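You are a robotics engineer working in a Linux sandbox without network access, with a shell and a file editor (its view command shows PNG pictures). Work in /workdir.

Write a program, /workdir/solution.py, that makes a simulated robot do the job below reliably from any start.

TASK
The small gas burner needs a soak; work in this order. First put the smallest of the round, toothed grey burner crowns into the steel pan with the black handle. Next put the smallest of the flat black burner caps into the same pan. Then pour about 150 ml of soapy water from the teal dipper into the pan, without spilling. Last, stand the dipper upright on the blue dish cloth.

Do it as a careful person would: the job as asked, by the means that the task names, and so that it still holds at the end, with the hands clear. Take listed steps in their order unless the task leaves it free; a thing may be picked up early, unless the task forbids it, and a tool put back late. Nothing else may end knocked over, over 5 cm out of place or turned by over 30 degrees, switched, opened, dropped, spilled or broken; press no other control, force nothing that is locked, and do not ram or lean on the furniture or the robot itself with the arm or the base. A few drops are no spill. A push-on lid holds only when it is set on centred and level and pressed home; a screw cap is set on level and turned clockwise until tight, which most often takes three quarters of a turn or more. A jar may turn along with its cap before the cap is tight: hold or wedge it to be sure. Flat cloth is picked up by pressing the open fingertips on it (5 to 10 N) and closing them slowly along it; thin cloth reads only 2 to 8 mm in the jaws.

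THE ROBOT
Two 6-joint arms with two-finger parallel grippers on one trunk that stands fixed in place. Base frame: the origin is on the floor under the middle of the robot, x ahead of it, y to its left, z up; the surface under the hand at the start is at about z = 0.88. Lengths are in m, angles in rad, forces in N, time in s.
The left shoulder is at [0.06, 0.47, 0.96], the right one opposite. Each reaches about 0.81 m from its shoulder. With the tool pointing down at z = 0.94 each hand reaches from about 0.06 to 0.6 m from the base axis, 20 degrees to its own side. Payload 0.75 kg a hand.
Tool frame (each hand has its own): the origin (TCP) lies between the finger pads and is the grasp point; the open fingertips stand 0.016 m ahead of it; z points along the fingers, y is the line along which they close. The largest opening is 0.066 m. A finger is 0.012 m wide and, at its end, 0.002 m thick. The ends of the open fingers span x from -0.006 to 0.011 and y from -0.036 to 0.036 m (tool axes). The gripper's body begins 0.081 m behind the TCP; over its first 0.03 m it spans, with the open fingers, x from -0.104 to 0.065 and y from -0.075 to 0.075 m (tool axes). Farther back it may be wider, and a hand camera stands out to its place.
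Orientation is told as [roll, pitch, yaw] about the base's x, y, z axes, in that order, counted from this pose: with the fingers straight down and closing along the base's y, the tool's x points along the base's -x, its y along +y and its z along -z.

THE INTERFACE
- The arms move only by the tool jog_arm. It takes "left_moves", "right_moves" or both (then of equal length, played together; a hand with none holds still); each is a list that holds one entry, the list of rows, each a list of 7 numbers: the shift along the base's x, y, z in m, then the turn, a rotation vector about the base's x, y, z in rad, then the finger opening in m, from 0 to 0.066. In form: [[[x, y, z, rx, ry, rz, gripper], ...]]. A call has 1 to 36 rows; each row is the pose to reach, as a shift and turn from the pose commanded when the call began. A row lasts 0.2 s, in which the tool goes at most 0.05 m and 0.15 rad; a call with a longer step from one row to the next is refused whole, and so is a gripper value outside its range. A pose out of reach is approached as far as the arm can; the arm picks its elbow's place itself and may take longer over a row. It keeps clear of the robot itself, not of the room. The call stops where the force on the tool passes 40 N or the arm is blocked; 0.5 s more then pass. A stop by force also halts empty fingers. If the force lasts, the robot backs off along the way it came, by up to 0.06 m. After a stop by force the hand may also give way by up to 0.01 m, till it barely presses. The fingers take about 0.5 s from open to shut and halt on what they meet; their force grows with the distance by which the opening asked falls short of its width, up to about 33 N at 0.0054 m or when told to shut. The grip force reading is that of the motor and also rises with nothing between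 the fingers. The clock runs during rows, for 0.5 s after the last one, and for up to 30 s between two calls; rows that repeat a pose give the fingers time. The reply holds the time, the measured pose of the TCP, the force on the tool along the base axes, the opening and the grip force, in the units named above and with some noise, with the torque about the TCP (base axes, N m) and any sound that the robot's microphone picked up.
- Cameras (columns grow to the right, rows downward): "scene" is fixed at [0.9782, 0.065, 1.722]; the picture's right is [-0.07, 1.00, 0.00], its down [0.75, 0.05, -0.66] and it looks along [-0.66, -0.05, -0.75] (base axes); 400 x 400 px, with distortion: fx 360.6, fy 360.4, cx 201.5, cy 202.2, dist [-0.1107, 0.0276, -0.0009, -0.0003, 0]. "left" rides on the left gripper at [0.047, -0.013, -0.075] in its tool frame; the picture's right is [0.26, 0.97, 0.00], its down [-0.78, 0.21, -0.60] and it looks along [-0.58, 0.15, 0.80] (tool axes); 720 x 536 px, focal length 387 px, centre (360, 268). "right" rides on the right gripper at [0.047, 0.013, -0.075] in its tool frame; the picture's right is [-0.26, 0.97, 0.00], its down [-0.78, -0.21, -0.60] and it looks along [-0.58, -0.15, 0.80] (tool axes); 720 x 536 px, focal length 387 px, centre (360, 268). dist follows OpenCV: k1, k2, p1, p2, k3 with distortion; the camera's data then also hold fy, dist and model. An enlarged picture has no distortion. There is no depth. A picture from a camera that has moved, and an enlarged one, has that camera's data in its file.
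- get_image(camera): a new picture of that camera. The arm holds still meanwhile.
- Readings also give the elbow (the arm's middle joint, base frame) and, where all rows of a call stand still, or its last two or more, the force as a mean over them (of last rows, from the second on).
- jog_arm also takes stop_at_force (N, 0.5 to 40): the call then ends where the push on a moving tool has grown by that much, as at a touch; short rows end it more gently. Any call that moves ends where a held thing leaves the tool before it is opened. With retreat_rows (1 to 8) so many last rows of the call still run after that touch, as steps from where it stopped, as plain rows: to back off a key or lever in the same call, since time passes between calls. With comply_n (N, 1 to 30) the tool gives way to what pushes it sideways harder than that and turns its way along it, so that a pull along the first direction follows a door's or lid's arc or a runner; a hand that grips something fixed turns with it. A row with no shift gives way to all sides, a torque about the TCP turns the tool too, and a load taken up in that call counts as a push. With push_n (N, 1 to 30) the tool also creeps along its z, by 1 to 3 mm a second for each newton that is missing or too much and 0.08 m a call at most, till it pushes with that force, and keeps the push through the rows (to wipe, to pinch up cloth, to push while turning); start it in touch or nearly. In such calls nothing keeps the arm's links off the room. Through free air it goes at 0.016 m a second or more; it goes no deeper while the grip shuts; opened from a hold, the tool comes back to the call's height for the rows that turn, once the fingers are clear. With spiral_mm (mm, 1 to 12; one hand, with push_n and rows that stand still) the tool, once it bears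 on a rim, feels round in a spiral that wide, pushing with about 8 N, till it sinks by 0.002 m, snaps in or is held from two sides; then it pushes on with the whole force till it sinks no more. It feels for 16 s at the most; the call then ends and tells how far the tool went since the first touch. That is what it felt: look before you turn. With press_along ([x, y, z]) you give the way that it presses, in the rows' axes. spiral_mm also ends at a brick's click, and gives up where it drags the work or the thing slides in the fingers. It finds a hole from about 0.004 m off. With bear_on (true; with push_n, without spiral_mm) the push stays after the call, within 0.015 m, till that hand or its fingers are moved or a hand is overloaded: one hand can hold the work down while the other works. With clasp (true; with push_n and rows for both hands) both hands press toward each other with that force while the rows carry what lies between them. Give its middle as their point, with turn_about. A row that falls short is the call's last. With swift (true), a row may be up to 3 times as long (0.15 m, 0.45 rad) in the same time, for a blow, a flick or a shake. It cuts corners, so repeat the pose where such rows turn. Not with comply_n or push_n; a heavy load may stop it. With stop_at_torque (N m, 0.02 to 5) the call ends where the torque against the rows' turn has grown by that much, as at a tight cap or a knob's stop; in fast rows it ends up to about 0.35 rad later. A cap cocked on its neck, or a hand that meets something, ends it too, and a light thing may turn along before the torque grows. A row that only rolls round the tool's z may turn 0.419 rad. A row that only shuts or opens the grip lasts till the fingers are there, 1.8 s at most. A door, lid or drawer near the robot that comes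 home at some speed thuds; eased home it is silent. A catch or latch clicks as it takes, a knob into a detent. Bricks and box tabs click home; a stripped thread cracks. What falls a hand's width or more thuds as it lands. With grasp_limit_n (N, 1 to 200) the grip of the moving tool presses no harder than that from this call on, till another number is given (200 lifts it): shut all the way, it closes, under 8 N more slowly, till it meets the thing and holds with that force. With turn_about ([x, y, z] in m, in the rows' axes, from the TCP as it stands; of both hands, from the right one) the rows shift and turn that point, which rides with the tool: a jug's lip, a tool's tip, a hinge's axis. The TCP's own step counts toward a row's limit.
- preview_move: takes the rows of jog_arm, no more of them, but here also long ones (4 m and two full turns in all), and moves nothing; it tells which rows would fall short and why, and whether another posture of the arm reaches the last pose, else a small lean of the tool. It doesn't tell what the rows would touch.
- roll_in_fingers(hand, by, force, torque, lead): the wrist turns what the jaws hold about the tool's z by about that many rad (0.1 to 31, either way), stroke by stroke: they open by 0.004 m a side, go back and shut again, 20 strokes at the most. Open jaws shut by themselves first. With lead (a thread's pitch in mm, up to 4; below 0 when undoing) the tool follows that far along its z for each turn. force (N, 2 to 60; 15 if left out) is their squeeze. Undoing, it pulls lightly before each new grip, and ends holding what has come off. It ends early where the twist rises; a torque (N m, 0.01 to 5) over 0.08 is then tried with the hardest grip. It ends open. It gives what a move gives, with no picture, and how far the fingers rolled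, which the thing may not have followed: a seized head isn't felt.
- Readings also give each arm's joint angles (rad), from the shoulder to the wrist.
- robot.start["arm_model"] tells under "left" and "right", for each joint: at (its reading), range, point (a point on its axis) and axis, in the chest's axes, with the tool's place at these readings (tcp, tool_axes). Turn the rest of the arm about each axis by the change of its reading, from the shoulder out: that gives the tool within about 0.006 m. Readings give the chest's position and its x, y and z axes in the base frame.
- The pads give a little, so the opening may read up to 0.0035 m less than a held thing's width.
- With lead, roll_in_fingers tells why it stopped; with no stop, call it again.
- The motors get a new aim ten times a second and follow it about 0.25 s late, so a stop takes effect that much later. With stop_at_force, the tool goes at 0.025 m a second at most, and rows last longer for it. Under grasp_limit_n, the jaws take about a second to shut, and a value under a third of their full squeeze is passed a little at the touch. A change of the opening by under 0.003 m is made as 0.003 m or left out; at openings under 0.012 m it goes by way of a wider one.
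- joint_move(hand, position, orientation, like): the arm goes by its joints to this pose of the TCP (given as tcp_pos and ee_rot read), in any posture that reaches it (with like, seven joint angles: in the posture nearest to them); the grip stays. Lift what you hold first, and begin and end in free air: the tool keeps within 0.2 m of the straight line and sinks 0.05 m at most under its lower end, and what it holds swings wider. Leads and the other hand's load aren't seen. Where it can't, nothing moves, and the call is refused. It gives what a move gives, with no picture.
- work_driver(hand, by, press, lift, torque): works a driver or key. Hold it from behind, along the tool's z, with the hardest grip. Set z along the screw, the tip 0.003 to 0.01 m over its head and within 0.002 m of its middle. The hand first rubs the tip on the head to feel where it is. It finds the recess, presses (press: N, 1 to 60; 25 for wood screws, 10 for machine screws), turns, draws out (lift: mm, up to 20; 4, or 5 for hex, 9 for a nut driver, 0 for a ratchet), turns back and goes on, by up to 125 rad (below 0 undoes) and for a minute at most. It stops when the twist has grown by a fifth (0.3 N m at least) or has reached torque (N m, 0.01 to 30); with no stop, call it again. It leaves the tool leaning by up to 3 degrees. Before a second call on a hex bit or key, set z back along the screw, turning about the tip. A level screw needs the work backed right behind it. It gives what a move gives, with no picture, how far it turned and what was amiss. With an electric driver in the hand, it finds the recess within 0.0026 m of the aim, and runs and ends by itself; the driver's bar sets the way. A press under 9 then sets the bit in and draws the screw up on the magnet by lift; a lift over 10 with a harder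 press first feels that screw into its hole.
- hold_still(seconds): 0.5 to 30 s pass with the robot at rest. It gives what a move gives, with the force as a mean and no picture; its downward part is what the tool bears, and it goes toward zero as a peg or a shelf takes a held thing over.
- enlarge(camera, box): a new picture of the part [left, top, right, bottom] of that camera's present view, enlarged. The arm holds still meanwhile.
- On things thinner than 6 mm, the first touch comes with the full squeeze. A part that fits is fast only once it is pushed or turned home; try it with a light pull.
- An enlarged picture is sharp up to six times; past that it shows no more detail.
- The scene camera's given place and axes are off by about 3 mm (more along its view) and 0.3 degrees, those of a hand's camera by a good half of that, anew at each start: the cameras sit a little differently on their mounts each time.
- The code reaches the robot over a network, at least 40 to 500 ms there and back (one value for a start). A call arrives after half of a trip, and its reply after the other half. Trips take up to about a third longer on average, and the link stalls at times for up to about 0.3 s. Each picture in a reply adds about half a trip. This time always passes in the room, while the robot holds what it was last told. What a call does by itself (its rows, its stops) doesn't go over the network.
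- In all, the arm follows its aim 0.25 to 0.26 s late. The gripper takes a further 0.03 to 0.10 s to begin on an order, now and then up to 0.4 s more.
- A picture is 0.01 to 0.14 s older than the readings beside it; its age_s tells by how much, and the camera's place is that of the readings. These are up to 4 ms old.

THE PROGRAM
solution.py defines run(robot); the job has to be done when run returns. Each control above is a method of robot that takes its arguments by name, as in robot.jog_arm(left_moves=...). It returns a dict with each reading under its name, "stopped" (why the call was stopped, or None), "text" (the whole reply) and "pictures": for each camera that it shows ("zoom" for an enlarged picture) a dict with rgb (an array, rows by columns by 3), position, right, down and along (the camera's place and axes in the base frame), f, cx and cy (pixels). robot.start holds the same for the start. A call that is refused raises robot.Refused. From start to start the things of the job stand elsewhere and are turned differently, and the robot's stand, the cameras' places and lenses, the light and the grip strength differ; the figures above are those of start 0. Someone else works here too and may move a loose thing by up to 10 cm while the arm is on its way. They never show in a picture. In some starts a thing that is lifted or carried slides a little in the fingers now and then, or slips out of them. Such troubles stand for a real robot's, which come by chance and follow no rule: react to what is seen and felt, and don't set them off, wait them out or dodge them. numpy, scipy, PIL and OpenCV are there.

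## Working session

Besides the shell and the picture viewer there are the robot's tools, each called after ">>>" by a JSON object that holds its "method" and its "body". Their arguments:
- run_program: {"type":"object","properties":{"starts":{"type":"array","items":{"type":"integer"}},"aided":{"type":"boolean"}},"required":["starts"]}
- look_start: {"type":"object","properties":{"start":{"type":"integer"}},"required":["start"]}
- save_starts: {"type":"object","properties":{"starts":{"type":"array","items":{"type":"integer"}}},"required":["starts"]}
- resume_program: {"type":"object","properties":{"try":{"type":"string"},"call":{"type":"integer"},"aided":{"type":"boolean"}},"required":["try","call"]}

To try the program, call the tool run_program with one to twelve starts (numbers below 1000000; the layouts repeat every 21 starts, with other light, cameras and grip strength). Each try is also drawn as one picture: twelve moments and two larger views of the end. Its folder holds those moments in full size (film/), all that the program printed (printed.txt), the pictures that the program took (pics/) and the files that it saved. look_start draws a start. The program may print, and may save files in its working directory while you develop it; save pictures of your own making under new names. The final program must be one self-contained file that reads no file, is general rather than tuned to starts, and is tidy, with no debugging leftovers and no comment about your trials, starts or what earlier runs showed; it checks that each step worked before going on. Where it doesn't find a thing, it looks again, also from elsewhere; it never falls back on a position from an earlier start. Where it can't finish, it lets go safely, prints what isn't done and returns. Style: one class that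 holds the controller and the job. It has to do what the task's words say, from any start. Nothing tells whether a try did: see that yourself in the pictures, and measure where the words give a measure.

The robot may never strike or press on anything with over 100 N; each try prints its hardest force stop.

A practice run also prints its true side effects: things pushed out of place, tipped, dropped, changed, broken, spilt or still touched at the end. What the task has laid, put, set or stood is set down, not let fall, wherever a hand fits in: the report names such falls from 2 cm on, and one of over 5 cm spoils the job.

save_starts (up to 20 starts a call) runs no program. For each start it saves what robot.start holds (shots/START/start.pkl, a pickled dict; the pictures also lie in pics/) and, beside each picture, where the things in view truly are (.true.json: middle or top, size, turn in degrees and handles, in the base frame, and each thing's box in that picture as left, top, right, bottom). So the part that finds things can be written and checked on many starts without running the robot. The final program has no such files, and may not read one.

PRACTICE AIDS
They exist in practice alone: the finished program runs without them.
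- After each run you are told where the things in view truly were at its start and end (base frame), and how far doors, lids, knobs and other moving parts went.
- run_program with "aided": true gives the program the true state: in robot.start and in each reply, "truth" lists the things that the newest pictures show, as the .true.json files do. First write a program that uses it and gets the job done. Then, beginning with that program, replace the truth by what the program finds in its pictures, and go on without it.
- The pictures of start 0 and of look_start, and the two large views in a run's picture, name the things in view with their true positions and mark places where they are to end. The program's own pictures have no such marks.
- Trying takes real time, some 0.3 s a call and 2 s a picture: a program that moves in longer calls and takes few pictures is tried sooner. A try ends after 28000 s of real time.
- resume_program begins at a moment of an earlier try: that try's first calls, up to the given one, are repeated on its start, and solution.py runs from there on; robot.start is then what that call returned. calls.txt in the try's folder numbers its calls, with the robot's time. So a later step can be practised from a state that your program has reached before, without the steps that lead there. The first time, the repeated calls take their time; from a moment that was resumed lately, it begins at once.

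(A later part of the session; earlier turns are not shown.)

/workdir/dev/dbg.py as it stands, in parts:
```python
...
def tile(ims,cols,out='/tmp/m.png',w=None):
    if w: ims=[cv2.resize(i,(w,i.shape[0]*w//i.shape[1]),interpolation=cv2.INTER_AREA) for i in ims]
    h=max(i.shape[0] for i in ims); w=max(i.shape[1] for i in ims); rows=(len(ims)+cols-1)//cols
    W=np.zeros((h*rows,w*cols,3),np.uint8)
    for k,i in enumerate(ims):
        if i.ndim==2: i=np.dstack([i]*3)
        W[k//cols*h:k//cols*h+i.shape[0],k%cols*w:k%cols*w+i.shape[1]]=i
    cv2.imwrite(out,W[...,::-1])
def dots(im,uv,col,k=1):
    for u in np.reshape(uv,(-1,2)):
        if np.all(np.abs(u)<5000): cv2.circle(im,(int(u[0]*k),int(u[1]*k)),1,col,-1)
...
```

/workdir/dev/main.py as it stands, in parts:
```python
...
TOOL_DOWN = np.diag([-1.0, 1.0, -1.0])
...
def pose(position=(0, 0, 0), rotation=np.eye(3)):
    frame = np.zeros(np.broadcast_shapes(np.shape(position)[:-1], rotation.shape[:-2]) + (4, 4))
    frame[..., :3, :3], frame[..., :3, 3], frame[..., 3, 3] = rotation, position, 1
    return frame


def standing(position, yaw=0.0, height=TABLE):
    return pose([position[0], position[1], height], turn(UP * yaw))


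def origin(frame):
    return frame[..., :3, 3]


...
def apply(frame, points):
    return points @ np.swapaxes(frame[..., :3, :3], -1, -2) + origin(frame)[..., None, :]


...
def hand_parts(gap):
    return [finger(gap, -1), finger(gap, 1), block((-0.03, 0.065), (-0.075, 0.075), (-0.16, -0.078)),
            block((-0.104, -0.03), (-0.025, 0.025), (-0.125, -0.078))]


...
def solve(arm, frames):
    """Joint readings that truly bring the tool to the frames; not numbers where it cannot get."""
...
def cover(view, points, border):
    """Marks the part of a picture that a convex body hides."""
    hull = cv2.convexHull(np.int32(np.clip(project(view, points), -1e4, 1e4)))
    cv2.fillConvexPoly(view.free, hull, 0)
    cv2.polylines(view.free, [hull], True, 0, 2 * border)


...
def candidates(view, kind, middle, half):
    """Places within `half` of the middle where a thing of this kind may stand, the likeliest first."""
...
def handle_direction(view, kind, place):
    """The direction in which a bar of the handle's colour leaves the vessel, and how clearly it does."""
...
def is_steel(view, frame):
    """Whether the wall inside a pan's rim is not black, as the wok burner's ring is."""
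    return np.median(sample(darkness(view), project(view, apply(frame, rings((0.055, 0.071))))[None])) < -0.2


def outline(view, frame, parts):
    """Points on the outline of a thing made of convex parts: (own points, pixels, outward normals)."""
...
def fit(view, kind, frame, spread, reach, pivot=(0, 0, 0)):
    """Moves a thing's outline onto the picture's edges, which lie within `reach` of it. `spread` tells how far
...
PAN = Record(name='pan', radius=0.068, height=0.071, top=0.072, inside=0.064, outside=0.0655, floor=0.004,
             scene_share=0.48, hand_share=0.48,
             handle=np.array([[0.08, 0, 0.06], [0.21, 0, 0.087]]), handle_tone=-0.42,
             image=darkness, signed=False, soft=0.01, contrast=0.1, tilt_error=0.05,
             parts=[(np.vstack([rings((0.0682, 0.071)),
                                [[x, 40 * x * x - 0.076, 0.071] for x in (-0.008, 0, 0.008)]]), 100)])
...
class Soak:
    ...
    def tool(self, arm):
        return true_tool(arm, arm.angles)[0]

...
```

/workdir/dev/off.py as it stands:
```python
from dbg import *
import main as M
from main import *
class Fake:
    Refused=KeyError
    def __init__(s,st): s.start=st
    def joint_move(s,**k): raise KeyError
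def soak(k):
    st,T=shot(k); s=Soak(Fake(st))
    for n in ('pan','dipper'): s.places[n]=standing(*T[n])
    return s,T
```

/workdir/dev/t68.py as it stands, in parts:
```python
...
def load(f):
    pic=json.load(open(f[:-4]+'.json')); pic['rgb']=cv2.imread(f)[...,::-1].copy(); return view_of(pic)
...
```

>>> {"method": "run_program", "body": {"starts": [248,249,250,251,252,253,254,255,256,257,258,259]}}

```text
start 248: the program ran to its end; ended at 412 s after 211 calls; force stops 0; side effects: none; picture: runs/059_start248/film.png
truly, at the start (base frame, m): small burner crown middle [0.388, -0.215, 0.89], turned -24.0 degrees; milk pan middle [0.515, -0.064, 0.929], turned 0.0 degrees; small burner cap middle [0.373, -0.299, 0.882], turned -135.0 degrees; water dipper middle [0.365, 0.203, 0.925], turned -68.0 degrees; dish cloth middle [0.628, 0.113, 0.881], its own corners [[0.521, 0.209, 0.881], [0.529, 0.013, 0.881], [0.728, 0.02, 0.881], [0.72, 0.217, 0.881]], 100% lying open; washing up bowl middle [0.685, 0.505, 0.955], turned 0.0 degrees
truly, at the end (base frame, m): milk pan middle [0.516, -0.061, 0.929], turned -1.0 degrees; water dipper middle [0.573, 0.15, 0.926], turned 152.0 degrees; dish cloth middle [0.628, 0.113, 0.881], its own corners [[0.521, 0.209, 0.881], [0.53, 0.012, 0.881], [0.728, 0.02, 0.881], [0.72, 0.217, 0.881]], 100% lying open; wok burner ring middle [0.615, -0.528, 0.883], turned -90.0 degrees
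truly, parts that move: top drawer slides from 0 (shut) to 475 (open) mm: 0 at the start, 0 to 0 on the way, 0 at the end
Done; about 136 ml were poured.

start 249: the program ran to its end; ended at 376 s after 206 calls; force stops 0; side effects: none; picture: runs/059_start249/film.png
truly, at the start (base frame, m): small burner crown middle [0.363, -0.237, 0.89], turned 178.0 degrees; milk pan middle [0.515, -0.014, 0.929], turned 0.0 degrees; small burner cap middle [0.439, -0.207, 0.882], turned 169.0 degrees; water dipper middle [0.335, 0.309, 0.925], turned 54.0 degrees; dish cloth middle [0.628, 0.163, 0.881], its own corners [[0.521, 0.259, 0.881], [0.529, 0.063, 0.881], [0.728, 0.07, 0.881], [0.72, 0.267, 0.881]], 100% lying open
truly, at the end (base frame, m): milk pan middle [0.515, -0.012, 0.929], turned 0.0 degrees; water dipper middle [0.575, 0.201, 0.926], turned 151.0 degrees; dish cloth middle [0.628, 0.163, 0.881], its own corners [[0.521, 0.259, 0.881], [0.529, 0.063, 0.881], [0.728, 0.07, 0.881], [0.72, 0.267, 0.881]], 100% lying open; wok burner ring middle [0.615, -0.478, 0.883], turned -90.0 degrees
truly, parts that move: top drawer slides from 0 (shut) to 475 (open) mm: 0 at the start, 0 to 0 on the way, 0 at the end
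Trying again: the cap is not where it was.
Done; about 144 ml were poured.

start 250: the program ran to its end; ended at 413 s after 213 calls; force stops 0; side effects: none; picture: runs/059_start250/film.png
truly, at the start (base frame, m): small burner crown middle [0.375, -0.166, 0.89], turned -5.0 degrees; milk pan middle [0.515, -0.013, 0.929], turned 0.0 degrees; small burner cap middle [0.491, -0.159, 0.882], turned 55.0 degrees; water dipper middle [0.341, 0.243, 0.925], turned -105.0 degrees; dish cloth middle [0.628, 0.163, 0.881], its own corners [[0.521, 0.26, 0.881], [0.529, 0.063, 0.881], [0.728, 0.07, 0.881], [0.72, 0.267, 0.881]], 100% lying open; wok burner ring middle [0.615, -0.478, 0.883], turned -90.0 degrees
truly, at the end (base frame, m): milk pan middle [0.513, -0.011, 0.929], turned -2.0 degrees; water dipper middle [0.575, 0.201, 0.926], turned 150.0 degrees; dish cloth middle [0.628, 0.163, 0.881], its own corners [[0.521, 0.259, 0.881], [0.529, 0.063, 0.881], [0.728, 0.07, 0.881], [0.72, 0.267, 0.881]], 100% lying open; wok burner ring middle [0.615, -0.478, 0.883], turned -90.0 degrees
truly, parts that move: top drawer slides from 0 (shut) to 475 (open) mm: 0 at the start, 0 to 0 on the way, 0 at the end
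Done; about 155 ml were poured.

start 251: the program ran to its end; ended at 1369 s after 713 calls; force stops 2, the hardest at 46 N; side effects: milk pan was pushed out of place; picture: runs/059_start251/film.png
truly, at the start (base frame, m): small burner crown middle [0.426, -0.32, 0.89], turned 122.0 degrees; milk pan middle [0.482, -0.081, 0.929], turned 3.0 degrees; small burner cap middle [0.403, -0.22, 0.882], turned -134.0 degrees; water dipper middle [0.427, 0.167, 0.925], turned -93.0 degrees; dish cloth middle [0.628, 0.113, 0.881], its own corners [[0.521, 0.209, 0.881], [0.529, 0.013, 0.881], [0.728, 0.02, 0.881], [0.72, 0.217, 0.881]], 100% lying open
truly, at the end (base frame, m): small burner crown middle [0.422, 0.033, 0.895], turned -76.0 degrees; milk pan middle [0.466, -0.022, 0.929], turned -42.0 degrees; small burner cap middle [0.318, 0.032, 0.882], turned 42.0 degrees; water dipper middle [0.427, 0.167, 0.925], turned -93.0 degrees; dish cloth middle [0.628, 0.113, 0.881], its own corners [[0.521, 0.209, 0.881], [0.529, 0.013, 0.881], [0.728, 0.02, 0.881], [0.72, 0.217, 0.881]], 100% lying open; wok burner ring middle [0.615, -0.528, 0.883], turned -90.0 degrees; top drawer middle [0.467, 0.375, 0.756], slid to 0.0 (shut 0.0, open 0.475)
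truly, parts that move: top drawer slides from 0 (shut) to 475 (open) mm: 0 at the start, 0 to 0 on the way, 0 at the end
Trying again: the pan is not where it was.
Trying again: the fingers missed the cap.
Trying again: the pan is not where it was.
Trying again: the pan is not where it was.
Trying again: the cap slipped out of the hand.
Trying again: the pan is not where it was.
Trying again: the pan is not where it was.
Trying again: the cap slipped out of the hand.
Trying again: the right arm was stopped.
Trying again: the right arm was stopped.
Trying again: the cap slipped out of the hand.
Trying again: the fingers missed the cap.
Trying again: the cap slipped out of the hand.
Gave up, as the fingers missed the cap; 0 ml were poured. Not done: put the cap into the pan, pour the water, stand the dipper on the cloth.

start 252: the program ran to its end; ended at 872 s after 511 calls; force stops 0; side effects: none; picture: runs/059_start252/film.png
truly, at the start (base frame, m): small burner crown middle [0.314, -0.317, 0.89], turned 63.0 degrees; milk pan middle [0.342, -0.009, 0.929], turned -171.0 degrees; small burner cap middle [0.344, -0.175, 0.882], turned -70.0 degrees; water dipper middle [0.38, 0.265, 0.925], turned 96.0 degrees; dish cloth middle [0.628, 0.113, 0.881], its own corners [[0.521, 0.209, 0.881], [0.529, 0.013, 0.881], [0.728, 0.02, 0.881], [0.72, 0.217, 0.881]], 100% lying open
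truly, at the end (base frame, m): small burner crown middle [0.314, -0.317, 0.89], turned 63.0 degrees; milk pan middle [0.342, -0.009, 0.929], turned -171.0 degrees; small burner cap middle [0.344, -0.175, 0.882], turned -70.0 degrees; water dipper middle [0.38, 0.265, 0.925], turned 96.0 degrees; dish cloth middle [0.628, 0.113, 0.881], its own corners [[0.521, 0.209, 0.881], [0.529, 0.013, 0.881], [0.728, 0.02, 0.881], [0.72, 0.217, 0.881]], 100% lying open; wok burner ring middle [0.615, -0.528, 0.883], turned -90.0 degrees; top drawer middle [0.467, 0.375, 0.756], slid to 0.0 (shut 0.0, open 0.475)
truly, parts that move: top drawer slides from 0 (shut) to 475 (open) mm: 0 at the start, 0 to 0 on the way, 0 at the end
Trying again: the pan is nowhere to be seen.
Trying again: the hand does not see the pan where it was thought to be.
Trying again: the pan is nowhere to be seen.
Trying again: the hand does not see the pan where it was thought to be.
Trying again: the pan is nowhere to be seen.
Trying again: the hand does not see the pan where it was thought to be.
Trying again: the pan is nowhere to be seen.
Trying again: the hand does not see the pan where it was thought to be.
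Trying again: the pan is nowhere to be seen.
Trying again: the hand does not see the pan where it was thought to be.
Trying again: the pan is nowhere to be seen.
Trying again: the hand does not see the pan where it was thought to be.
Trying again: the pan is nowhere to be seen.
Gave up, as the pan is nowhere to be seen; 0 ml were poured. Not done: find the things, put the crown into the pan, put the cap into the pan, pour the water, stand the dipper on the cloth.

start 253: the program ran to its end; ended at 408 s after 201 calls; force stops 0; side effects: none; picture: runs/059_start253/film.png
truly, at the start (base frame, m): small burner crown middle [0.343, -0.26, 0.89], turned -119.0 degrees; milk pan middle [0.515, -0.063, 0.929], turned 0.0 degrees; small burner cap middle [0.465, -0.196, 0.882], turned 151.0 degrees; water dipper middle [0.33, 0.219, 0.925], turned -104.0 degrees; dish cloth middle [0.628, 0.113, 0.881], its own corners [[0.521, 0.21, 0.881], [0.529, 0.013, 0.881], [0.728, 0.02, 0.881], [0.72, 0.217, 0.881]], 100% lying open
truly, at the end (base frame, m): milk pan middle [0.515, -0.062, 0.929], turned -1.0 degrees; water dipper middle [0.575, 0.151, 0.926], turned 151.0 degrees; dish cloth middle [0.628, 0.113, 0.881], its own corners [[0.522, 0.209, 0.881], [0.529, 0.013, 0.881], [0.728, 0.02, 0.881], [0.72, 0.217, 0.881]], 100% lying open; wok burner ring middle [0.615, -0.528, 0.883], turned -90.0 degrees
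truly, parts that move: top drawer slides from 0 (shut) to 475 (open) mm: 0 at the start, 0 to 0 on the way, 0 at the end
Done; about 143 ml were poured.

start 254: the program ran to its end; ended at 1001 s after 682 calls; force stops 0; side effects: none; picture: runs/059_start254/film.png
truly, at the start (base frame, m): small burner crown middle [0.28, -0.223, 0.89], turned -93.0 degrees; milk pan middle [0.515, -0.063, 0.929], turned 0.0 degrees; small burner cap middle [0.443, -0.236, 0.882], turned 179.0 degrees; water dipper middle [0.322, 0.261, 0.925], turned 97.0 degrees; dish cloth middle [0.628, 0.113, 0.881], its own corners [[0.521, 0.21, 0.881], [0.529, 0.013, 0.881], [0.728, 0.02, 0.881], [0.72, 0.217, 0.881]], 100% lying open
truly, at the end (base frame, m): small burner crown middle [0.293, -0.191, 0.904], turned 48.0 degrees; milk pan middle [0.515, -0.063, 0.929], turned 0.0 degrees; small burner cap middle [0.443, -0.236, 0.882], turned 179.0 degrees; water dipper middle [0.322, 0.261, 0.925], turned 97.0 degrees; dish cloth middle [0.628, 0.113, 0.881], its own corners [[0.521, 0.21, 0.881], [0.529, 0.013, 0.881], [0.728, 0.02, 0.881], [0.72, 0.217, 0.881]], 100% lying open; wok burner ring middle [0.615, -0.528, 0.883], turned -90.0 degrees; top drawer middle [0.467, 0.375, 0.756], slid to 0.0 (shut 0.0, open 0.475)
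truly, parts that move: top drawer slides from 0 (shut) to 475 (open) mm: 0 at the start, 0 to 0 on the way, 0 at the end
Trying again: the crown slipped out of the hand.
Trying again: the fingers missed the crown.
Trying again: the crown is nowhere to be seen.
Trying again: the crown is nowhere to be seen.
Trying again: the crown is nowhere to be seen.
Trying again: the crown is nowhere to be seen.
Trying again: the crown is nowhere to be seen.
Trying again: the crown is nowhere to be seen.
Trying again: the crown is nowhere to be seen.
Trying again: the crown is nowhere to be seen.
Trying again: the crown is nowhere to be seen.
Trying again: the crown is nowhere to be seen.
Trying again: the crown is nowhere to be seen.
Gave up, as the crown is nowhere to be seen; 0 ml were poured. Not done: put the crown into the pan, put the cap into the pan, pour the water, stand the dipper on the cloth.

start 255: the program ran to its end; ended at 403 s after 184 calls; force stops 0; side effects: none; picture: runs/059_start255/film.png
truly, at the start (base frame, m): small burner crown middle [0.26, -0.129, 0.89], turned -133.0 degrees; milk pan middle [0.515, -0.063, 0.929], turned 0.0 degrees; small burner cap middle [0.392, -0.267, 0.882], turned -164.0 degrees; water dipper middle [0.322, 0.182, 0.925], turned -98.0 degrees; dish cloth middle [0.628, 0.113, 0.881], its own corners [[0.521, 0.21, 0.881], [0.529, 0.013, 0.881], [0.728, 0.02, 0.881], [0.72, 0.217, 0.881]], 100% lying open; washing up bowl middle [0.685, 0.505, 0.955], turned 0.0 degrees
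truly, at the end (base frame, m): small burner crown middle [0.441, -0.059, 0.897], turned 22.0 degrees; milk pan middle [0.517, -0.064, 0.929], turned 0.0 degrees; water dipper middle [0.576, 0.146, 0.926], turned 151.0 degrees; dish cloth middle [0.629, 0.113, 0.881], its own corners [[0.523, 0.209, 0.881], [0.53, 0.013, 0.881], [0.729, 0.019, 0.881], [0.721, 0.216, 0.881]], 100% lying open; wok burner ring middle [0.615, -0.528, 0.883], turned -90.0 degrees
truly, parts that move: top drawer slides from 0 (shut) to 475 (open) mm: 0 at the start, 0 to 0 on the way, 0 at the end
Done; about 140 ml were poured.

start 256: the program ran to its end; ended at 502 s after 260 calls; force stops 0; side effects: none; picture: runs/059_start256/film.png
truly, at the start (base frame, m): small burner crown middle [0.473, -0.207, 0.89], turned -62.0 degrees; milk pan middle [0.353, -0.044, 0.929], turned -170.0 degrees; small burner cap middle [0.4, -0.295, 0.882], turned 19.0 degrees; water dipper middle [0.362, 0.16, 0.925], turned -177.0 degrees; dish cloth middle [0.628, 0.113, 0.881], its own corners [[0.521, 0.209, 0.881], [0.529, 0.013, 0.881], [0.728, 0.02, 0.881], [0.72, 0.217, 0.881]], 100% lying open
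truly, at the end (base frame, m): small burner crown middle [0.434, -0.022, 0.897], turned -162.0 degrees; milk pan middle [0.356, -0.041, 0.929], turned -167.0 degrees; water dipper middle [0.575, 0.15, 0.926], turned 152.0 degrees; dish cloth middle [0.628, 0.113, 0.881], its own corners [[0.521, 0.209, 0.881], [0.529, 0.012, 0.881], [0.728, 0.02, 0.881], [0.72, 0.217, 0.881]], 100% lying open; wok burner ring middle [0.615, -0.528, 0.883], turned -90.0 degrees
truly, parts that move: top drawer slides from 0 (shut) to 475 (open) mm: 0 at the start, 0 to 0 on the way, 0 at the end
Trying again: the cap has slid in the hand.
Trying again: the dipper slid in the hand.
Done; about 146 ml were poured.

start 257: the program ran to its end; ended at 553 s after 270 calls; force stops 0; side effects: none; picture: runs/059_start257/film.png
truly, at the start (base frame, m): small burner crown middle [0.282, -0.1, 0.89], turned 178.0 degrees; milk pan middle [0.515, -0.064, 0.929], turned 0.0 degrees; small burner cap middle [0.402, -0.304, 0.882], turned -47.0 degrees; water dipper middle [0.316, 0.274, 0.925], turned 77.0 degrees; dish cloth middle [0.628, 0.113, 0.881], its own corners [[0.521, 0.209, 0.881], [0.529, 0.013, 0.881], [0.728, 0.02, 0.881], [0.72, 0.217, 0.881]], 100% lying open
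truly, at the end (base frame, m): small burner crown middle [0.439, -0.055, 0.897], turned -76.0 degrees; milk pan middle [0.515, -0.061, 0.929], turned -1.0 degrees; water dipper middle [0.572, 0.148, 0.926], turned 153.0 degrees; dish cloth middle [0.628, 0.113, 0.881], its own corners [[0.521, 0.209, 0.881], [0.529, 0.013, 0.881], [0.728, 0.02, 0.881], [0.72, 0.217, 0.881]], 100% lying open; wok burner ring middle [0.615, -0.528, 0.883], turned -90.0 degrees
truly, parts that move: top drawer slides from 0 (shut) to 475 (open) mm: 0 at the start, 0 to 0 on the way, 0 at the end
Trying again: the cap slipped out of the hand.
Trying again: the cap slipped out of the hand.
Done; about 139 ml were poured.

start 258: the program ran to its end; ended at 400 s after 195 calls; force stops 0; side effects: none; picture: runs/059_start258/film.png
truly, at the start (base frame, m): small burner crown middle [0.343, -0.082, 0.89], turned -143.0 degrees; milk pan middle [0.515, 0.036, 0.929], turned 0.0 degrees; small burner cap middle [0.479, -0.231, 0.882], turned 126.0 degrees; water dipper middle [0.348, 0.298, 0.925], turned -11.0 degrees; dish cloth middle [0.628, 0.213, 0.881], its own corners [[0.521, 0.309, 0.881], [0.529, 0.113, 0.881], [0.728, 0.12, 0.881], [0.72, 0.317, 0.881]], 100% lying open
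truly, at the end (base frame, m): small burner crown middle [0.453, 0.048, 0.897], turned -110.0 degrees; milk pan middle [0.515, 0.038, 0.929], turned 0.0 degrees; water dipper middle [0.573, 0.252, 0.926], turned 150.0 degrees; dish cloth middle [0.628, 0.213, 0.881], its own corners [[0.522, 0.309, 0.881], [0.529, 0.112, 0.881], [0.728, 0.12, 0.881], [0.72, 0.317, 0.881]], 100% lying open; wok burner ring middle [0.615, -0.428, 0.883], turned -90.0 degrees
truly, parts that move: top drawer slides from 0 (shut) to 475 (open) mm: 0 at the start, 0 to 0 on the way, 0 at the end
Done; about 148 ml were poured.

start 259: the program ran to its end; ended at 465 s after 230 calls; force stops 0; side effects: none; picture: runs/059_start259/film.png
truly, at the start (base frame, m): small burner crown middle [0.27, -0.095, 0.89], turned -129.0 degrees; milk pan middle [0.515, -0.014, 0.929], turned 0.0 degrees; small burner cap middle [0.417, -0.239, 0.882], turned -70.0 degrees; water dipper middle [0.361, 0.408, 0.925], turned 92.0 degrees; dish cloth middle [0.628, 0.163, 0.881], its own corners [[0.521, 0.259, 0.881], [0.529, 0.063, 0.881], [0.728, 0.07, 0.881], [0.72, 0.267, 0.881]], 100% lying open
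truly, at the end (base frame, m): small burner crown middle [0.445, 0.005, 0.897], turned -18.0 degrees; milk pan middle [0.517, -0.006, 0.929], turned -2.0 degrees; water dipper middle [0.579, 0.202, 0.926], turned 149.0 degrees; dish cloth middle [0.628, 0.162, 0.881], its own corners [[0.522, 0.259, 0.881], [0.53, 0.062, 0.881], [0.728, 0.069, 0.881], [0.72, 0.267, 0.881]], 100% lying open; wok burner ring middle [0.615, -0.478, 0.883], turned -90.0 degrees
truly, parts that move: top drawer slides from 0 (shut) to 475 (open) mm: 0 at the start, 0 to 0 on the way, 0 at the end
Trying again: the pan is not where it was.
Done; about 140 ml were poured.
```

View /workdir/runs/059_start252/film.png

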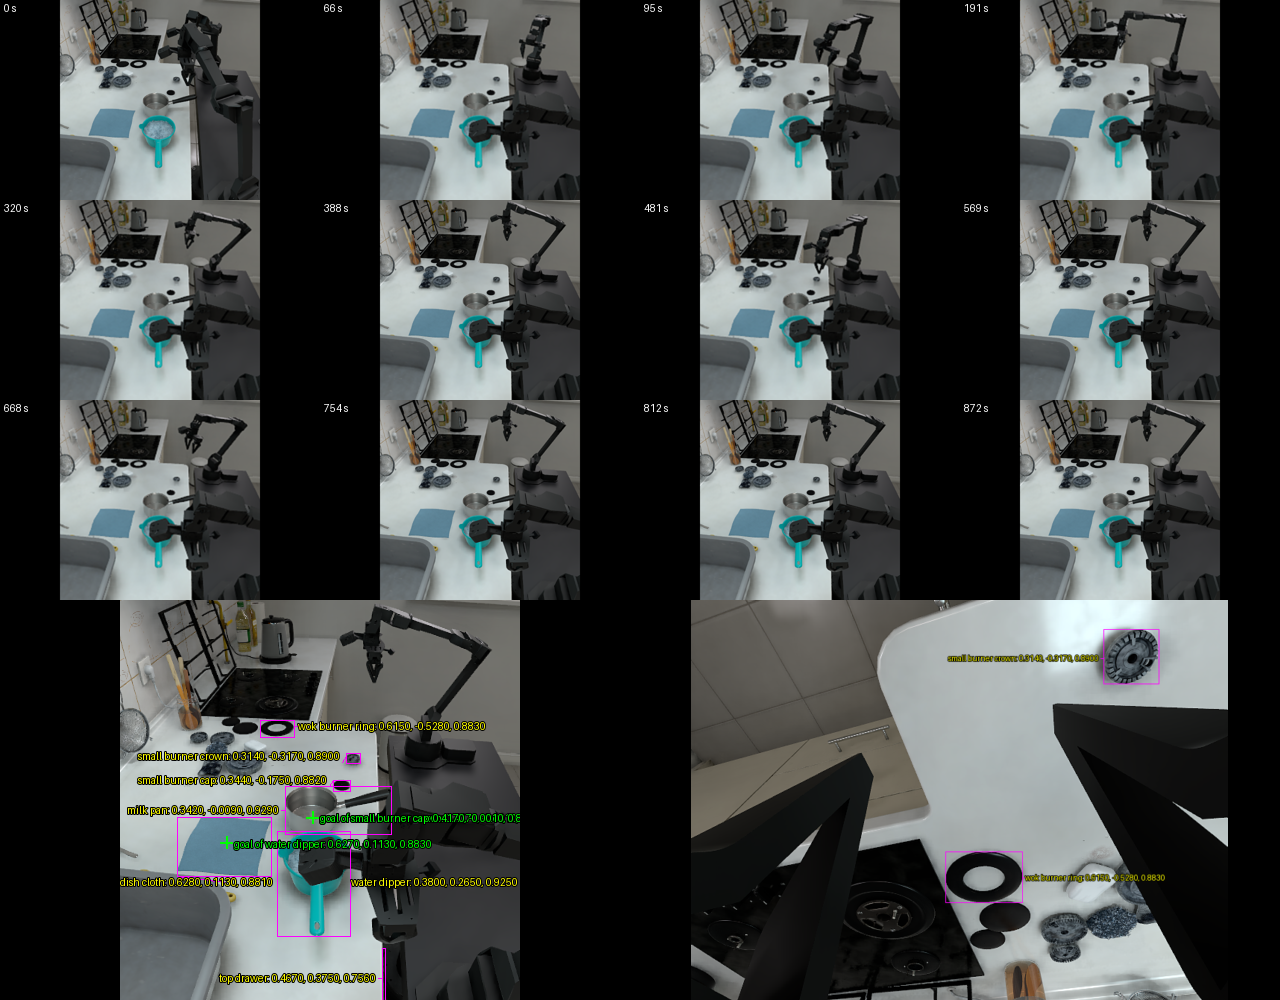

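```bash
cd /workdir/dev; ls; cat pics.py; cat tr.sh; ls ../runs/059_start252/pics | head -60; head -40 ../runs/059_start252/calls.txt | cut -c1-200
```

```text
base.py
capd.py
caphold.py
capt.py
chk_scene.py
creep.py
crop.py
dbg.py
ed.py
ends.py
ends2.py
exp1.py
exp10.py
exp11.py
exp2.py
exp3.py
exp4.py
exp5.py
exp6.py
exp7.py
exp8.py
exp9.py
exp_parts.py
exp_pour.py
fix1.py
fix10.py
fix11.py
fix12.py
fix13.py
fix14.py
fix15.py
fix16.py
fix17.py
fix18.py
fix19.py
fix2.py
fix20.py
fix21.py
fix22.py
fix23.py
fix24.py
fix25.py
fix26.py
fix27.py
fix28.py
fix29.py
fix3.py
fix30.py
fix31.py
fix32.py
fix33.py
fix4.py
fix5.py
fix6.py
fix7.py
fix8.py
fix9.py
geo.py
gshow.py
harness.py
inpan.py
jumps.py
kin.py
lagstat.py
main.py
main_036.py
main_045.py
main_047.py
main_050.py
main_053.py
main_055.py
main_059.py
main_regrip.py
main_v1.py
main_v2.py
main_v3.py
main_v4.py
main_v5.py
main_v6.py
main_v7.py
main_v8.py
mont.py
off.py
p_head.py
panset.py
pics.py
raw.py
shape.py
show.py
sim.py
slide.py
stub.py
t1.py
t10.py
t11.py
t12.py
t13.py
t14.py
t15.py
t16.py
t17.py
t18.py
t19.py
t2.py
t20.py
t21.py
t22.py
t23.py
t24.py
t25.py
t26.py
t27.py
t28.py
t29.py
t3.py
t30.py
t31.py
t32.py
t33.py
t34.py
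t4.py
t40.py
t41.py
t42.py
t43.py
t44.py
t45.py
t5.py
t50.py
t51.py
t52.py
t53.py
t54.py
t55.py
t56.py
t57.py
t58.py
t6.py
t60.py
t61.py
t62.py
t63.py
t64.py
t65.py
t66.py
t67.py
t68.py
t69.py
t7.py
t70.py
t71.py
t72.py
t73.py
t74.py
t75.py
t8.py
t9.py
tr.sh
# pics.py run n,n,n : saved pictures of a try
from off import *
import sys,glob
r=sys.argv[1]; ims=[]
for n in map(int,sys.argv[2].split(',')):
    f=glob.glob(f'/workdir/runs/{r}/pics/{n:03d}_*.png')[0]; im=cv2.imread(f)[...,::-1]; im=cv2.resize(im,(330,330*im.shape[0]//im.shape[1]),interpolation=cv2.INTER_AREA).copy(); label(im,n); ims.append(im)
tile(ims,min(4,len(ims)))
#!/bin/bash
# tr.sh run-dir [pattern]
grep -v -e ' fit ' -e 'stops so far: [0-9]*, the hardest at [0-9]* N.\]$' $1/trace.txt | sed 's/  */ /g' | grep -E "${2:-.}" | cut -c1-${3:-200}
000_left.json
000_left.png
000_right.json
000_right.png
000_scene.json
000_scene.png
007_scene.json
007_scene.png
008_zoom.json
008_zoom.png
009_zoom.json
009_zoom.png
010_zoom.json
010_zoom.png
011_zoom.json
011_zoom.png
012_scene.json
012_scene.png
013_zoom.json
013_zoom.png
014_zoom.json
014_zoom.png
015_zoom.json
015_zoom.png
016_zoom.json
016_zoom.png
017_zoom.json
017_zoom.png
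018_zoom.json
018_zoom.png
019_zoom.json
019_zoom.png
021_zoom.json
021_zoom.png
022_scene.json
022_scene.png
023_zoom.json
023_zoom.png
024_zoom.json
024_zoom.png
025_zoom.json
025_zoom.png
026_zoom.json
026_zoom.png
027_zoom.json
027_zoom.png
028_zoom.json
028_zoom.png
029_zoom.json
029_zoom.png
031_zoom.json
031_zoom.png
034_right.json
034_right.png
036_right.json
036_right.png
039_right.json
039_right.png
042_right.json
042_right.png
1 1.5 s joint_move
2 2.6 s joint_move
3 8.9 s jog_arm
4 15.1 s jog_arm
5 15.7 s get_image
6 16.4 s enlarge
7 17.1 s enlarge
8 17.9 s enlarge
9 18.6 s enlarge
10 19.4 s get_image
11 20.1 s enlarge
12 20.7 s enlarge
13 21.4 s enlarge
14 22.3 s enlarge
15 23.0 s enlarge
16 23.8 s enlarge
17 24.7 s enlarge
18 25.6 s enlarge
19 26.4 s get_image
20 27.0 s enlarge
21 27.8 s enlarge
22 28.6 s enlarge
23 29.4 s enlarge
24 30.1 s enlarge
25 30.9 s enlarge
26 31.8 s enlarge
27 32.5 s enlarge
28 39.7 s jog_arm
29 40.1 s get_image
30 43.9 s jog_arm
31 44.4 s get_image
32 48.0 s jog_arm
33 48.4 s get_image
34 53.2 s jog_arm
35 53.7 s get_image
36 58.0 s jog_arm
37 58.5 s get_image
38 61.7 s jog_arm
39 62.2 s get_image
40 66.4 s jog_arm
```

```bash
cd /workdir/dev; cat off.py; cat stub.py | head -60; cat t75.py | head -40; cat harness.py; python pics.py 059_start252 12,13,14,15,34,36,39,42
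```

```text
from dbg import *
import main as M
from main import *
class Fake:
    Refused=KeyError
    def __init__(s,st): s.start=st
    def joint_move(s,**k): raise KeyError
def soak(k):
    st,T=shot(k); s=Soak(Fake(st))
    for n in ('pan','dipper'): s.places[n]=standing(*T[n])
    return s,T
def run(robot):
    s = robot.start
    print({k: v for k, v in s.items() if k.startswith('left') or k == 'time_s'})
    r = robot.get_image(camera='scene')
    for t in r.get('truth', []):
        if t['name'] in ('water dipper', 'milk pan'):
            print({k: v for k, v in t.items() if k not in ('box', 'size')})
from t68 import *
SP=(0.01,0.01,1e-6,1e-6,1e-6,0.05)
def feat(v,fr):
    _,px,nm=outline(v,fr,CROWN.parts); sz=pixel_size(v,origin(fr))
    band=px[:,None]+nm[:,None]*np.linspace(.004,.012,9)[:,None]/sz
    P=sample(pattern(v,origin(fr)),band); ok=sample(v.free,band).min(1)>.99
    m=np.median(P,1)[ok]
    if len(m)<5: return np.zeros(4)
    return np.r_[np.mean(m>.014),np.mean(m>.02),np.percentile(P[ok],[70,80])]
def true(d):
    k=int(d.split('start')[1]); s,T=soak(k%21); L=pickle.load(open(d+'/log.pkl','rb')); out=[]; best={}
    for F in pickle.load(open(d+'/fits.pkl','rb')):
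        if F[1]=='crown' and F[5]>.45 and norm((origin(F[4])-T['pan'][0])[:2])>.07 and F[5]>best.get(F[0],(0,)*6)[5]: best[F[0]]=F
    for n,F in best.items():
        cam,pic=list(L[n][2]['pictures'].items())[0]; v=view_of(unpack(pic)); v.frame=F[2]
        if top_matches(v,CROWN,F[4]): out.append((d[-12:],n,cam,origin(F[4]),F[5],feat(v,F[4])))
    return out
def false(f):
    k=int(f.split('start')[1].split('/')[0]); s,T=soak(k%21); out=[]
    v=load(f); px=(np.array(v.rgb.shape[1::-1])/2-v.centre)/v.focal; a=v.frame[:3,:3]@np.r_[px,1]
    c=origin(v.frame)+a*(TABLE-v.frame[2,3])/a[2]
    for p in candidates(v,CROWN,c,.05 if 'zoom' in f else .2)[:6]:
        fr,sh=fit(v,CROWN,standing(onto_teeth(v,CROWN,p)),SP if 'zoom' in f else (.01,.01,.015,.02,.02,.05),.005)
        if sh>.28 and top_matches(v,CROWN,fr) and stands_free(v,fr):
            out.append((f[-25:],norm((origin(fr)-T['crown'][0])[:2])<.04,origin(fr),sh,feat(v,fr)))
    return out
if __name__=='__main__':
    D=[d for d in sorted(glob.glob('/workdir/runs/*_*')) if os.path.exists(d+'/fits.pkl') and 29<=int(d.split('/')[-1][:3])<=49]
    with Pool(2) as p:
        R=sum(p.map(true,D),[]); Fa=sum(p.map(false,sorted(glob.glob('/workdir/runs/050_start234/pics/*_[zr]*.png')+glob.glob('/workdir/runs/051*/pics/*_z*.png'))),[])
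    print(len(R)); print(np.percentile([o[5] for o in R],[50,90,99,100],axis=0).round(3))
    for o in sorted(R,key=lambda o:-o[5][1])[:8]: print(o[0],o[1],o[2],o[3].round(2),round(o[4],2),o[5].round(3))
    print('true in 051',np.max([o[4] for o in Fa if o[1]],0))
    B=[o for o in Fa if not o[1]]; print(len(B)); print(np.percentile([[o[3],*o[4]] for o in B],[0,10,50,90,100],axis=0).round(3))
    for o in sorted(B,key=lambda o:o[4][1])[:10]: print(o[0],o[2].round(2),round(o[3],2),o[4].round(3))


# ======== debug harness (practice only) ========
import pickle, time, traceback, functools
np.set_printoptions(precision=4, suppress=True, linewidth=200)
def lean_of(frame): return np.arccos(np.clip(abs(frame[2, 2]), 0, 1))
LOG=[]; TRUTH={}; OUT=[]
def say(*a): OUT.append(' '.join(str(x) for x in a))
def true_place(name):
    key={'pan':'milk pan','dipper':'water dipper','cap':'small burner cap','crown':'small burner crown','cloth':'dish cloth'}[name]
    t=TRUTH.get(key)
    if t is None: return np.full(3,np.nan)
    if name in('pan','dipper'):
        p=np.array(t['handles'][0])-{'pan':.16,'dipper':.135}[name]*heading(np.radians(t['yaw'])); p[2]=t['foot_top_z'][0]; return p
    return np.r_[t['centre'][:2],t.get('foot_top_z',[.88])[0]]
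class Spy:
    def __init__(s,r):
        s.r=r; s.start=r.start; s.Refused=r.Refused; s.t=0; s.add('start',{},r.start)
    def add(s,n,k,o):
        for t in o.get('truth',[]): TRUTH[t['name']]=t
        s.t=o.get('time_s',s.t)
        o=dict(o); o['pictures']={c:{**p,'rgb':None,'jpg':cv2.imencode('.png' if c=='zoom' else '.jpg',p['rgb'],[cv2.IMWRITE_JPEG_QUALITY,95])[1]} for c,p in o.get('pictures',{}).items()}
        LOG.append((n,k,o))
        x=[l for l in o.get('text','').split('\n') if not l.startswith(('left_','right_','time','chest','taken')) and 'joints allow' not in l and 'times;' not in l and l]
        if n!='start' and (x or o.get('stopped')): say('   >>',len(LOG)-1,o.get('stopped'),x)
    def __getattr__(s,n):
        def f(**k):
            o=getattr(s.r,n)(**k); s.add(n,k,o); return o
        return f
def brief(x):
    if isinstance(x,Record): return getattr(x,'name','view')
    if isinstance(x,np.ndarray) and x.shape==(4,4): return f'<{origin(x)} y{np.degrees(yaw_of(x)):.0f} l{np.degrees(lean_of(x)):.1f}>'
    if isinstance(x,np.ndarray): return str(x) if x.size<8 else '[..]'
    if isinstance(x,float): return f'{x:.4g}'
    if callable(x) or isinstance(x,(list,tuple)): return '.'
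    return str(x)
DEPTH=[0]; STATE=[]
def trace(name,extra=None):
    if not hasattr(Soak,name): return
    f=getattr(Soak,name)
    @functools.wraps(f)
    def g(s,*a,**k):
        DEPTH[0]+=1; n0=len(LOG); c=time.process_time()
        try: r=f(s,*a,**k)
        except RuntimeError as e:
            say(' '*(DEPTH[0]-1)+f'[{n0}-{len(LOG)-1} t{s.robot.t:.0f}] {name}({", ".join(map(brief,a))}) !! {e}'); raise
        finally: DEPTH[0]-=1
        say(' '*DEPTH[0]+f'[{n0}-{len(LOG)-1} t{s.robot.t:.0f} c{time.process_time()-c:.1f}] {name}({", ".join(map(brief,a))}) -> {brief(r)}',extra(s,r,*a) if extra else '')
        return r
    setattr(Soak,name,g)
def err(s,kind):
    return f'err {((origin(s.places[kind.name])-true_place(kind.name))*1000).round(1)} yaw {np.degrees(yaw_of(s.places[kind.name])):.1f}' if kind.name in s.places else ''
def moved(s,r,arm,frame,*a):
    t=s.tool(arm); return f'miss {((origin(t)-origin(frame))*1000).round(1)} {np.degrees(turn_vector(t[:3,:3]@frame[:3,:3].T)).round(1)} F {LOG[-1][2].get(arm.name+"_force")} m {margin(arm,arm.angles):.2f}'
trace('move',moved); trace('travel',moved)
trace('grip',lambda s,r,arm,*a:f'gap {arm.gap} F {LOG[-1][2].get(arm.name+"_force")} z {s.tool(arm)[2,3]:.4f}')
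trace('look_for',lambda s,r,k,*a:err(s,k))
trace('sight',lambda s,r,arm,k,*a:err(s,k)+f' dq {np.degrees(arm.offsets).round(1)} T {(arm.shift*1000).round(1)} m {(arm.mount_shift*1000).round(1)}')
trace('lies_in_pan',lambda s,r,k:err(s,k)+f' true rel {((true_place(k.name)-true_place("pan"))*1000).round(1)} tilt {TRUTH.get("small burner "+k.name,{}).get("tilt")} pan {true_place("pan")}')
def held(s,*a):
    t=TRUTH.get('water dipper',{}); d=s.dipper(); H=apply(d,np.array([[.135,0,.082]]))[0]
    if 'handles' not in t: return f'D {brief(d)} gap {s.left.gap}'
    return f"D {brief(d)} tiltxy {np.degrees(np.arcsin(d[2,:2])).round(1)} true tilt {t.get('tilt')} yaw {t.get('yaw')} foot {t.get('foot_top_z')} low {apply(d,DIPPER_BODY)[:,2].min():.4f} dH {((H-t['handles'][0])*1000).round(1)} gap {s.left.gap}"
for n in ['watch_dipper','carry','bring']: trace(n,held)
for n in ['plan_pinch','plan_propping','take_deeper','plan_setting','pick','set_in_pan','take_dipper','pour','stand_dipper','set_down','plan_pour','plan_standing','find','survey','put_in_pan','hover']: trace(n)
trace('see_cloth',lambda s,r,*a:f'{s.cloth} true {true_place("cloth")}'); trace('find_cloth'); trace('look_down'); trace('confirm'); trace('stands_on_cloth')
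trace('tip',lambda s,*a:f'tipped {np.degrees(s.tipped):.2f}')
trace('gauge',lambda s,r,*a:f'poured {(s.full or r)-r:.0f} held_back {r-water_below(s.tipped,DIPPER_LIP):.0f}')
trace('range_scene',lambda s,r:f'{s.scene_shift}')
JOGS=[]
_jog=Soak.jog
def jog(s,arm,path):
    b=(arm.angles.copy(),arm.asked.copy(),arm.slack.copy()); r=_jog(s,arm,path)
    JOGS.append((len(LOG)-1,arm.name,getattr(arm.holding,'name',None),*b,np.array(path),arm.angles.copy(),arm.asked.copy(),arm.slack.copy())); return r
Soak.jog=jog
_fit=fit
def fit(view,kind,frame,*a):
    r=_fit(view,kind,frame,*a)
    say(' '*DEPTH[0]+f' . fit {kind.name} pic {len(LOG)-1} {brief(r[0])} share {r[1]:.2f}')
    STATE.append((len(LOG)-1,kind.name,view.frame.copy(),frame,r[0],r[1]))
    return r
def run(robot):
    spy=Spy(robot); s=None
    try:
        s=Soak(spy); (experiment if 'experiment' in globals() else Soak.run)(s)
    except Exception: say(traceback.format_exc()); print(traceback.format_exc()[-300:])
    finally:
        if s is not None and 'pan' in s.places and 'experiment' not in globals(): s.zoom(origin(s.places['pan'])+UP*.03,.09); STATE.append((len(LOG)-1,'end',s.scene_shift,s.places))
        open('trace.txt','w').write('\n'.join(OUT)+'\n')
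        pickle.dump(LOG,open('log.pkl','wb')); pickle.dump(STATE,open('fits.pkl','wb')); pickle.dump(JOGS,open('jogs.pkl','wb'))
trace('check_place'); trace('put_back'); trace('draw_back')
trace('low_way',lambda s,r,*a:f'low {r[1]} of {len(r[0])}')
def followed(s,r,arm,path,*a):
    t=s.tool(arm); e=true_tool(arm,path[-1])[0]
    return f'at {origin(t)} miss {((origin(t)-origin(e))*1000).round(1)} q3 {arm.angles[2]:.2f} gap {arm.gap}'

_follow=Soak.follow
def follow(s,arm,path,*a):
    n0=len(LOG); r=_follow(s,arm,path,*a)
    if arm is s.right and arm.holding: say(' '*DEPTH[0]+f'[{n0}-{len(LOG)-1} t{s.robot.t:.0f}] follow',followed(s,r,arm,path))
    return r
Soak.follow=follow
trace('take_over')
```

```bash
cd /workdir/dev; cat dbg.py; cat t68.py | head -30
```

```text
import pickle,glob,json,sys
sys.path.insert(0,'/workdir/dev')
import numpy as np,cv2
np.set_printoptions(precision=4,suppress=True,linewidth=180)
def logs(pat):
    for f in sorted(glob.glob(f'/workdir/runs/{pat}/log.pkl')): yield f.split('/')[-2],pickle.load(open(f,'rb'))
def tile(ims,cols,out='/tmp/m.png',w=None):
    if w: ims=[cv2.resize(i,(w,i.shape[0]*w//i.shape[1]),interpolation=cv2.INTER_AREA) for i in ims]
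    h=max(i.shape[0] for i in ims); w=max(i.shape[1] for i in ims); rows=(len(ims)+cols-1)//cols
    W=np.zeros((h*rows,w*cols,3),np.uint8)
    for k,i in enumerate(ims):
        if i.ndim==2: i=np.dstack([i]*3)
        W[k//cols*h:k//cols*h+i.shape[0],k%cols*w:k%cols*w+i.shape[1]]=i
    cv2.imwrite(out,W[...,::-1])
def dots(im,uv,col,k=1):
    for u in np.reshape(uv,(-1,2)):
        if np.all(np.abs(u)<5000): cv2.circle(im,(int(u[0]*k),int(u[1]*k)),1,col,-1)
def label(im,t,row=0): cv2.putText(im,str(t),(3,14+16*row),0,.5,(255,0,0),1)
def hd(a): return np.array([np.cos(a),np.sin(a),0])
def true_things(truth):
    T={t['name']:t for t in truth}; o={}
    for n,k,d in [('milk pan','pan',.16),('water dipper','dipper',.135)]:
        if n in T:
            t=T[n]; y=np.radians(t['yaw']); P=np.array(t['handles'][0])-d*hd(y); P[2]=.88; o[k]=(P,y)
    for n,k in [('small burner cap','cap'),('small burner crown','crown'),('dish cloth','cloth')]:
        if n in T: P=np.array(T[n]['centre']); P[2]=.88; o[k]=(P,0.)
    return o
def shot(s):
    st=pickle.load(open(f'/workdir/shots/{s}/start.pkl','rb'))
    return st,true_things(json.load(open(f'/workdir/shots/{s}/pics/000_scene.true.json'))['things'])
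def unpack(p):
    if p.get('rgb') is None: p=dict(p,rgb=cv2.imdecode(p['jpg'],1))
    return p
from off import *
import glob,os,json
from multiprocessing import Pool
def scenes():
    S={}
    for f in sorted(glob.glob('/workdir/runs/*/pics/000_scene.png')):
        if f.split('/')[3][:3] not in ('033','034','039','040','041','042','043'): S.setdefault(int(f.split('/')[3].split('start')[1]),f)
    for f in glob.glob('/workdir/shots/*/pics/000_scene.png'): S[int(f.split('/')[3])]=f
    return S
def load(f):
    pic=json.load(open(f[:-4]+'.json')); pic['rgb']=cv2.imread(f)[...,::-1].copy(); return view_of(pic)
def fakezoom(v,point,half):
    size=400; w=int(np.clip(2*half/pixel_size(v,point),size/6,size)); c=np.clip(project(v,point)-w/2,0,size-w).astype(int); k=size/w
    z=Record(**vars(v)); z.rgb=cv2.resize(v.rgb[c[1]:c[1]+w,c[0]:c[0]+w],(size,size),interpolation=cv2.INTER_CUBIC)
    z.focal=v.focal*k; z.centre=(v.centre-c)*k; return z
def one(a):
    k,f=a; v=load(f); s,T=soak(k%21); s.places.clear(); out=[]
    P=[p for p in candidates(v,PAN,np.array([.5,0,TABLE]),.6) if .17<p[0]<.75][:8]
    for i,p in enumerate(P):
        z=fakezoom(v,np.r_[p[:2],TABLE+.036],.228)
        fr=s.spot(z,PAN,p,PAN.radius,(0.01,0.01,1e-6,1e-6,1e-6,0.05))
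        if fr is None: continue
        band=-sample(darkness(z),project(z,apply(fr,rings((.055,.071))))[None])
        sh=fit(z,PAN,fr,(0.01,0.01,1e-6,1e-6,1e-6,0.05),.002)[1]
        out.append((k,i,norm((origin(fr)-T['pan'][0])[:2]),origin(fr)[:2],sh,handle_direction(z,PAN,origin(fr))[1],np.percentile(band,[25,50,75])))
    return k,out
if __name__=='__main__':
    with Pool(2) as p: R=p.map(one,list(scenes().items()))
    good=[o for k,out in R for o in out if o[2]<.02]; bad=[o for k,out in R for o in out if o[2]>=.02]
    print('missed',[k for k,out in R if not any(o[2]<.02 for o in out)])
```

View /tmp/m.png

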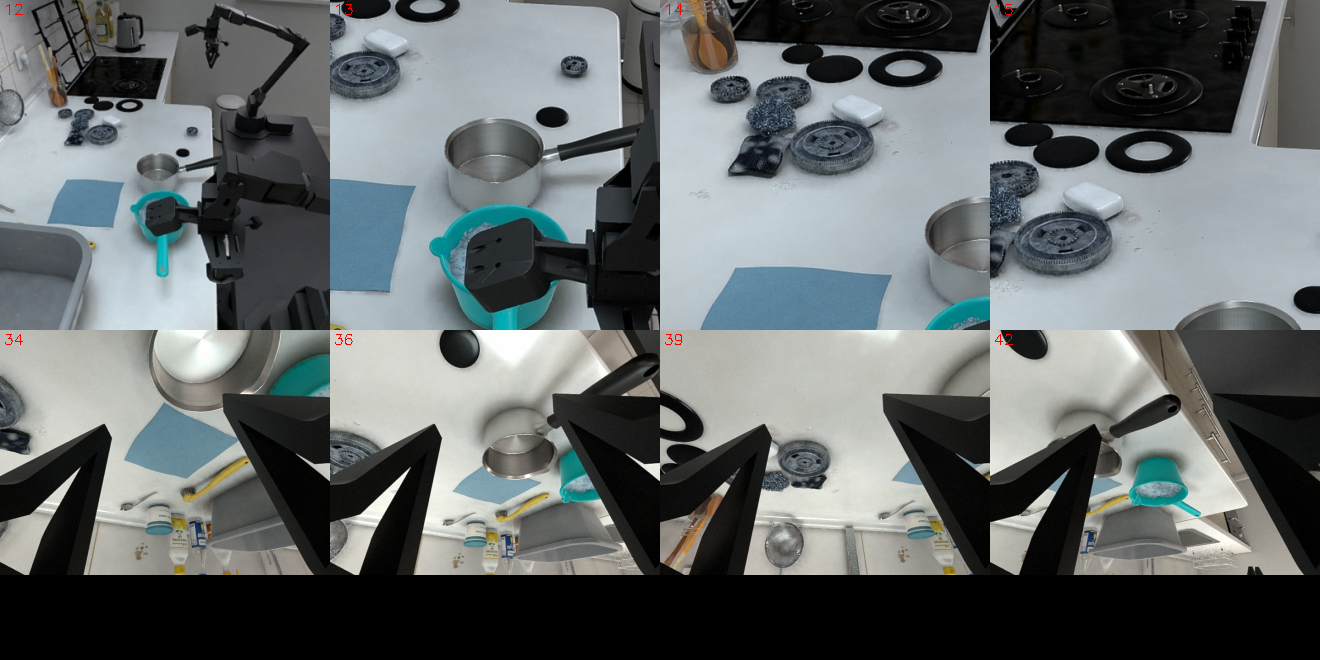

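```bash
cd /workdir/dev; cat > t80.py <<'E'
from t68 import *
s,T=soak(0); s.places.clear()
print(T)
d='/workdir/runs/059_start252/pics/'
print(json.load(open(d+'013_zoom.json')).keys())
import pickle
v=load(d+'013_zoom.png')
for arm in (s.left,s.right):
    arm.angles=solve(arm,pose([0.26, arm.points[1][1], 1.13], TOOL_DOWN))[0]
    for part in hand_parts(arm.gap): cover(v,apply(s.tool(arm),part),3)
near=np.array([.417,0.,.88])
im=v.rgb.copy(); im[v.free<.5]//=2; im[v.free<.5]+=60
for p in candidates(v,PAN,near,PAN.radius)[:4]:
    dr,cl=handle_direction(v,PAN,p)
    fr,sh=fit(v,PAN,standing(p,dr),(0.01,0.01,1e-6,1e-6,1e-6,0.05),.005)
    print(p,np.degrees(dr),cl,origin(fr),sh,is_steel(v,fr))
    dots(im,outline(v,fr,PAN.parts)[1],(255,0,0))
tile([im],1)
E
python t80.py
```

```text
{'pan': (array([0.417, 0.   , 0.88 ]), np.float64(-2.9845130209103035)), 'dipper': (array([0.3811, 0.1987, 0.88  ]), np.float64(1.6755160819145565)), 'cap': (array([ 0.344, -0.175,  0.88 ]), 0.0), 'crown': (array([ 0.314, -0.317,  0.88 ]), 0.0), 'cloth': (array([0.628, 0.113, 0.88 ]), 0.0)}
dict_keys(['position', 'right', 'down', 'along', 'f', 'cx', 'cy', 'age_s'])
[0.415 0.006 0.951] -173.21575878735163 0.2961213 [0.415  0.0064 0.88  ] 0.66 True
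[ 0.359 -0.032  0.951] -146.85970021133372 0.2261007 [ 0.3632 -0.0331  0.88  ] 0.17 True
[0.407 0.064 0.951] -149.15153139185708 0.36971322 [0.4079 0.0624 0.88  ] 0.10599926389400073 True
```

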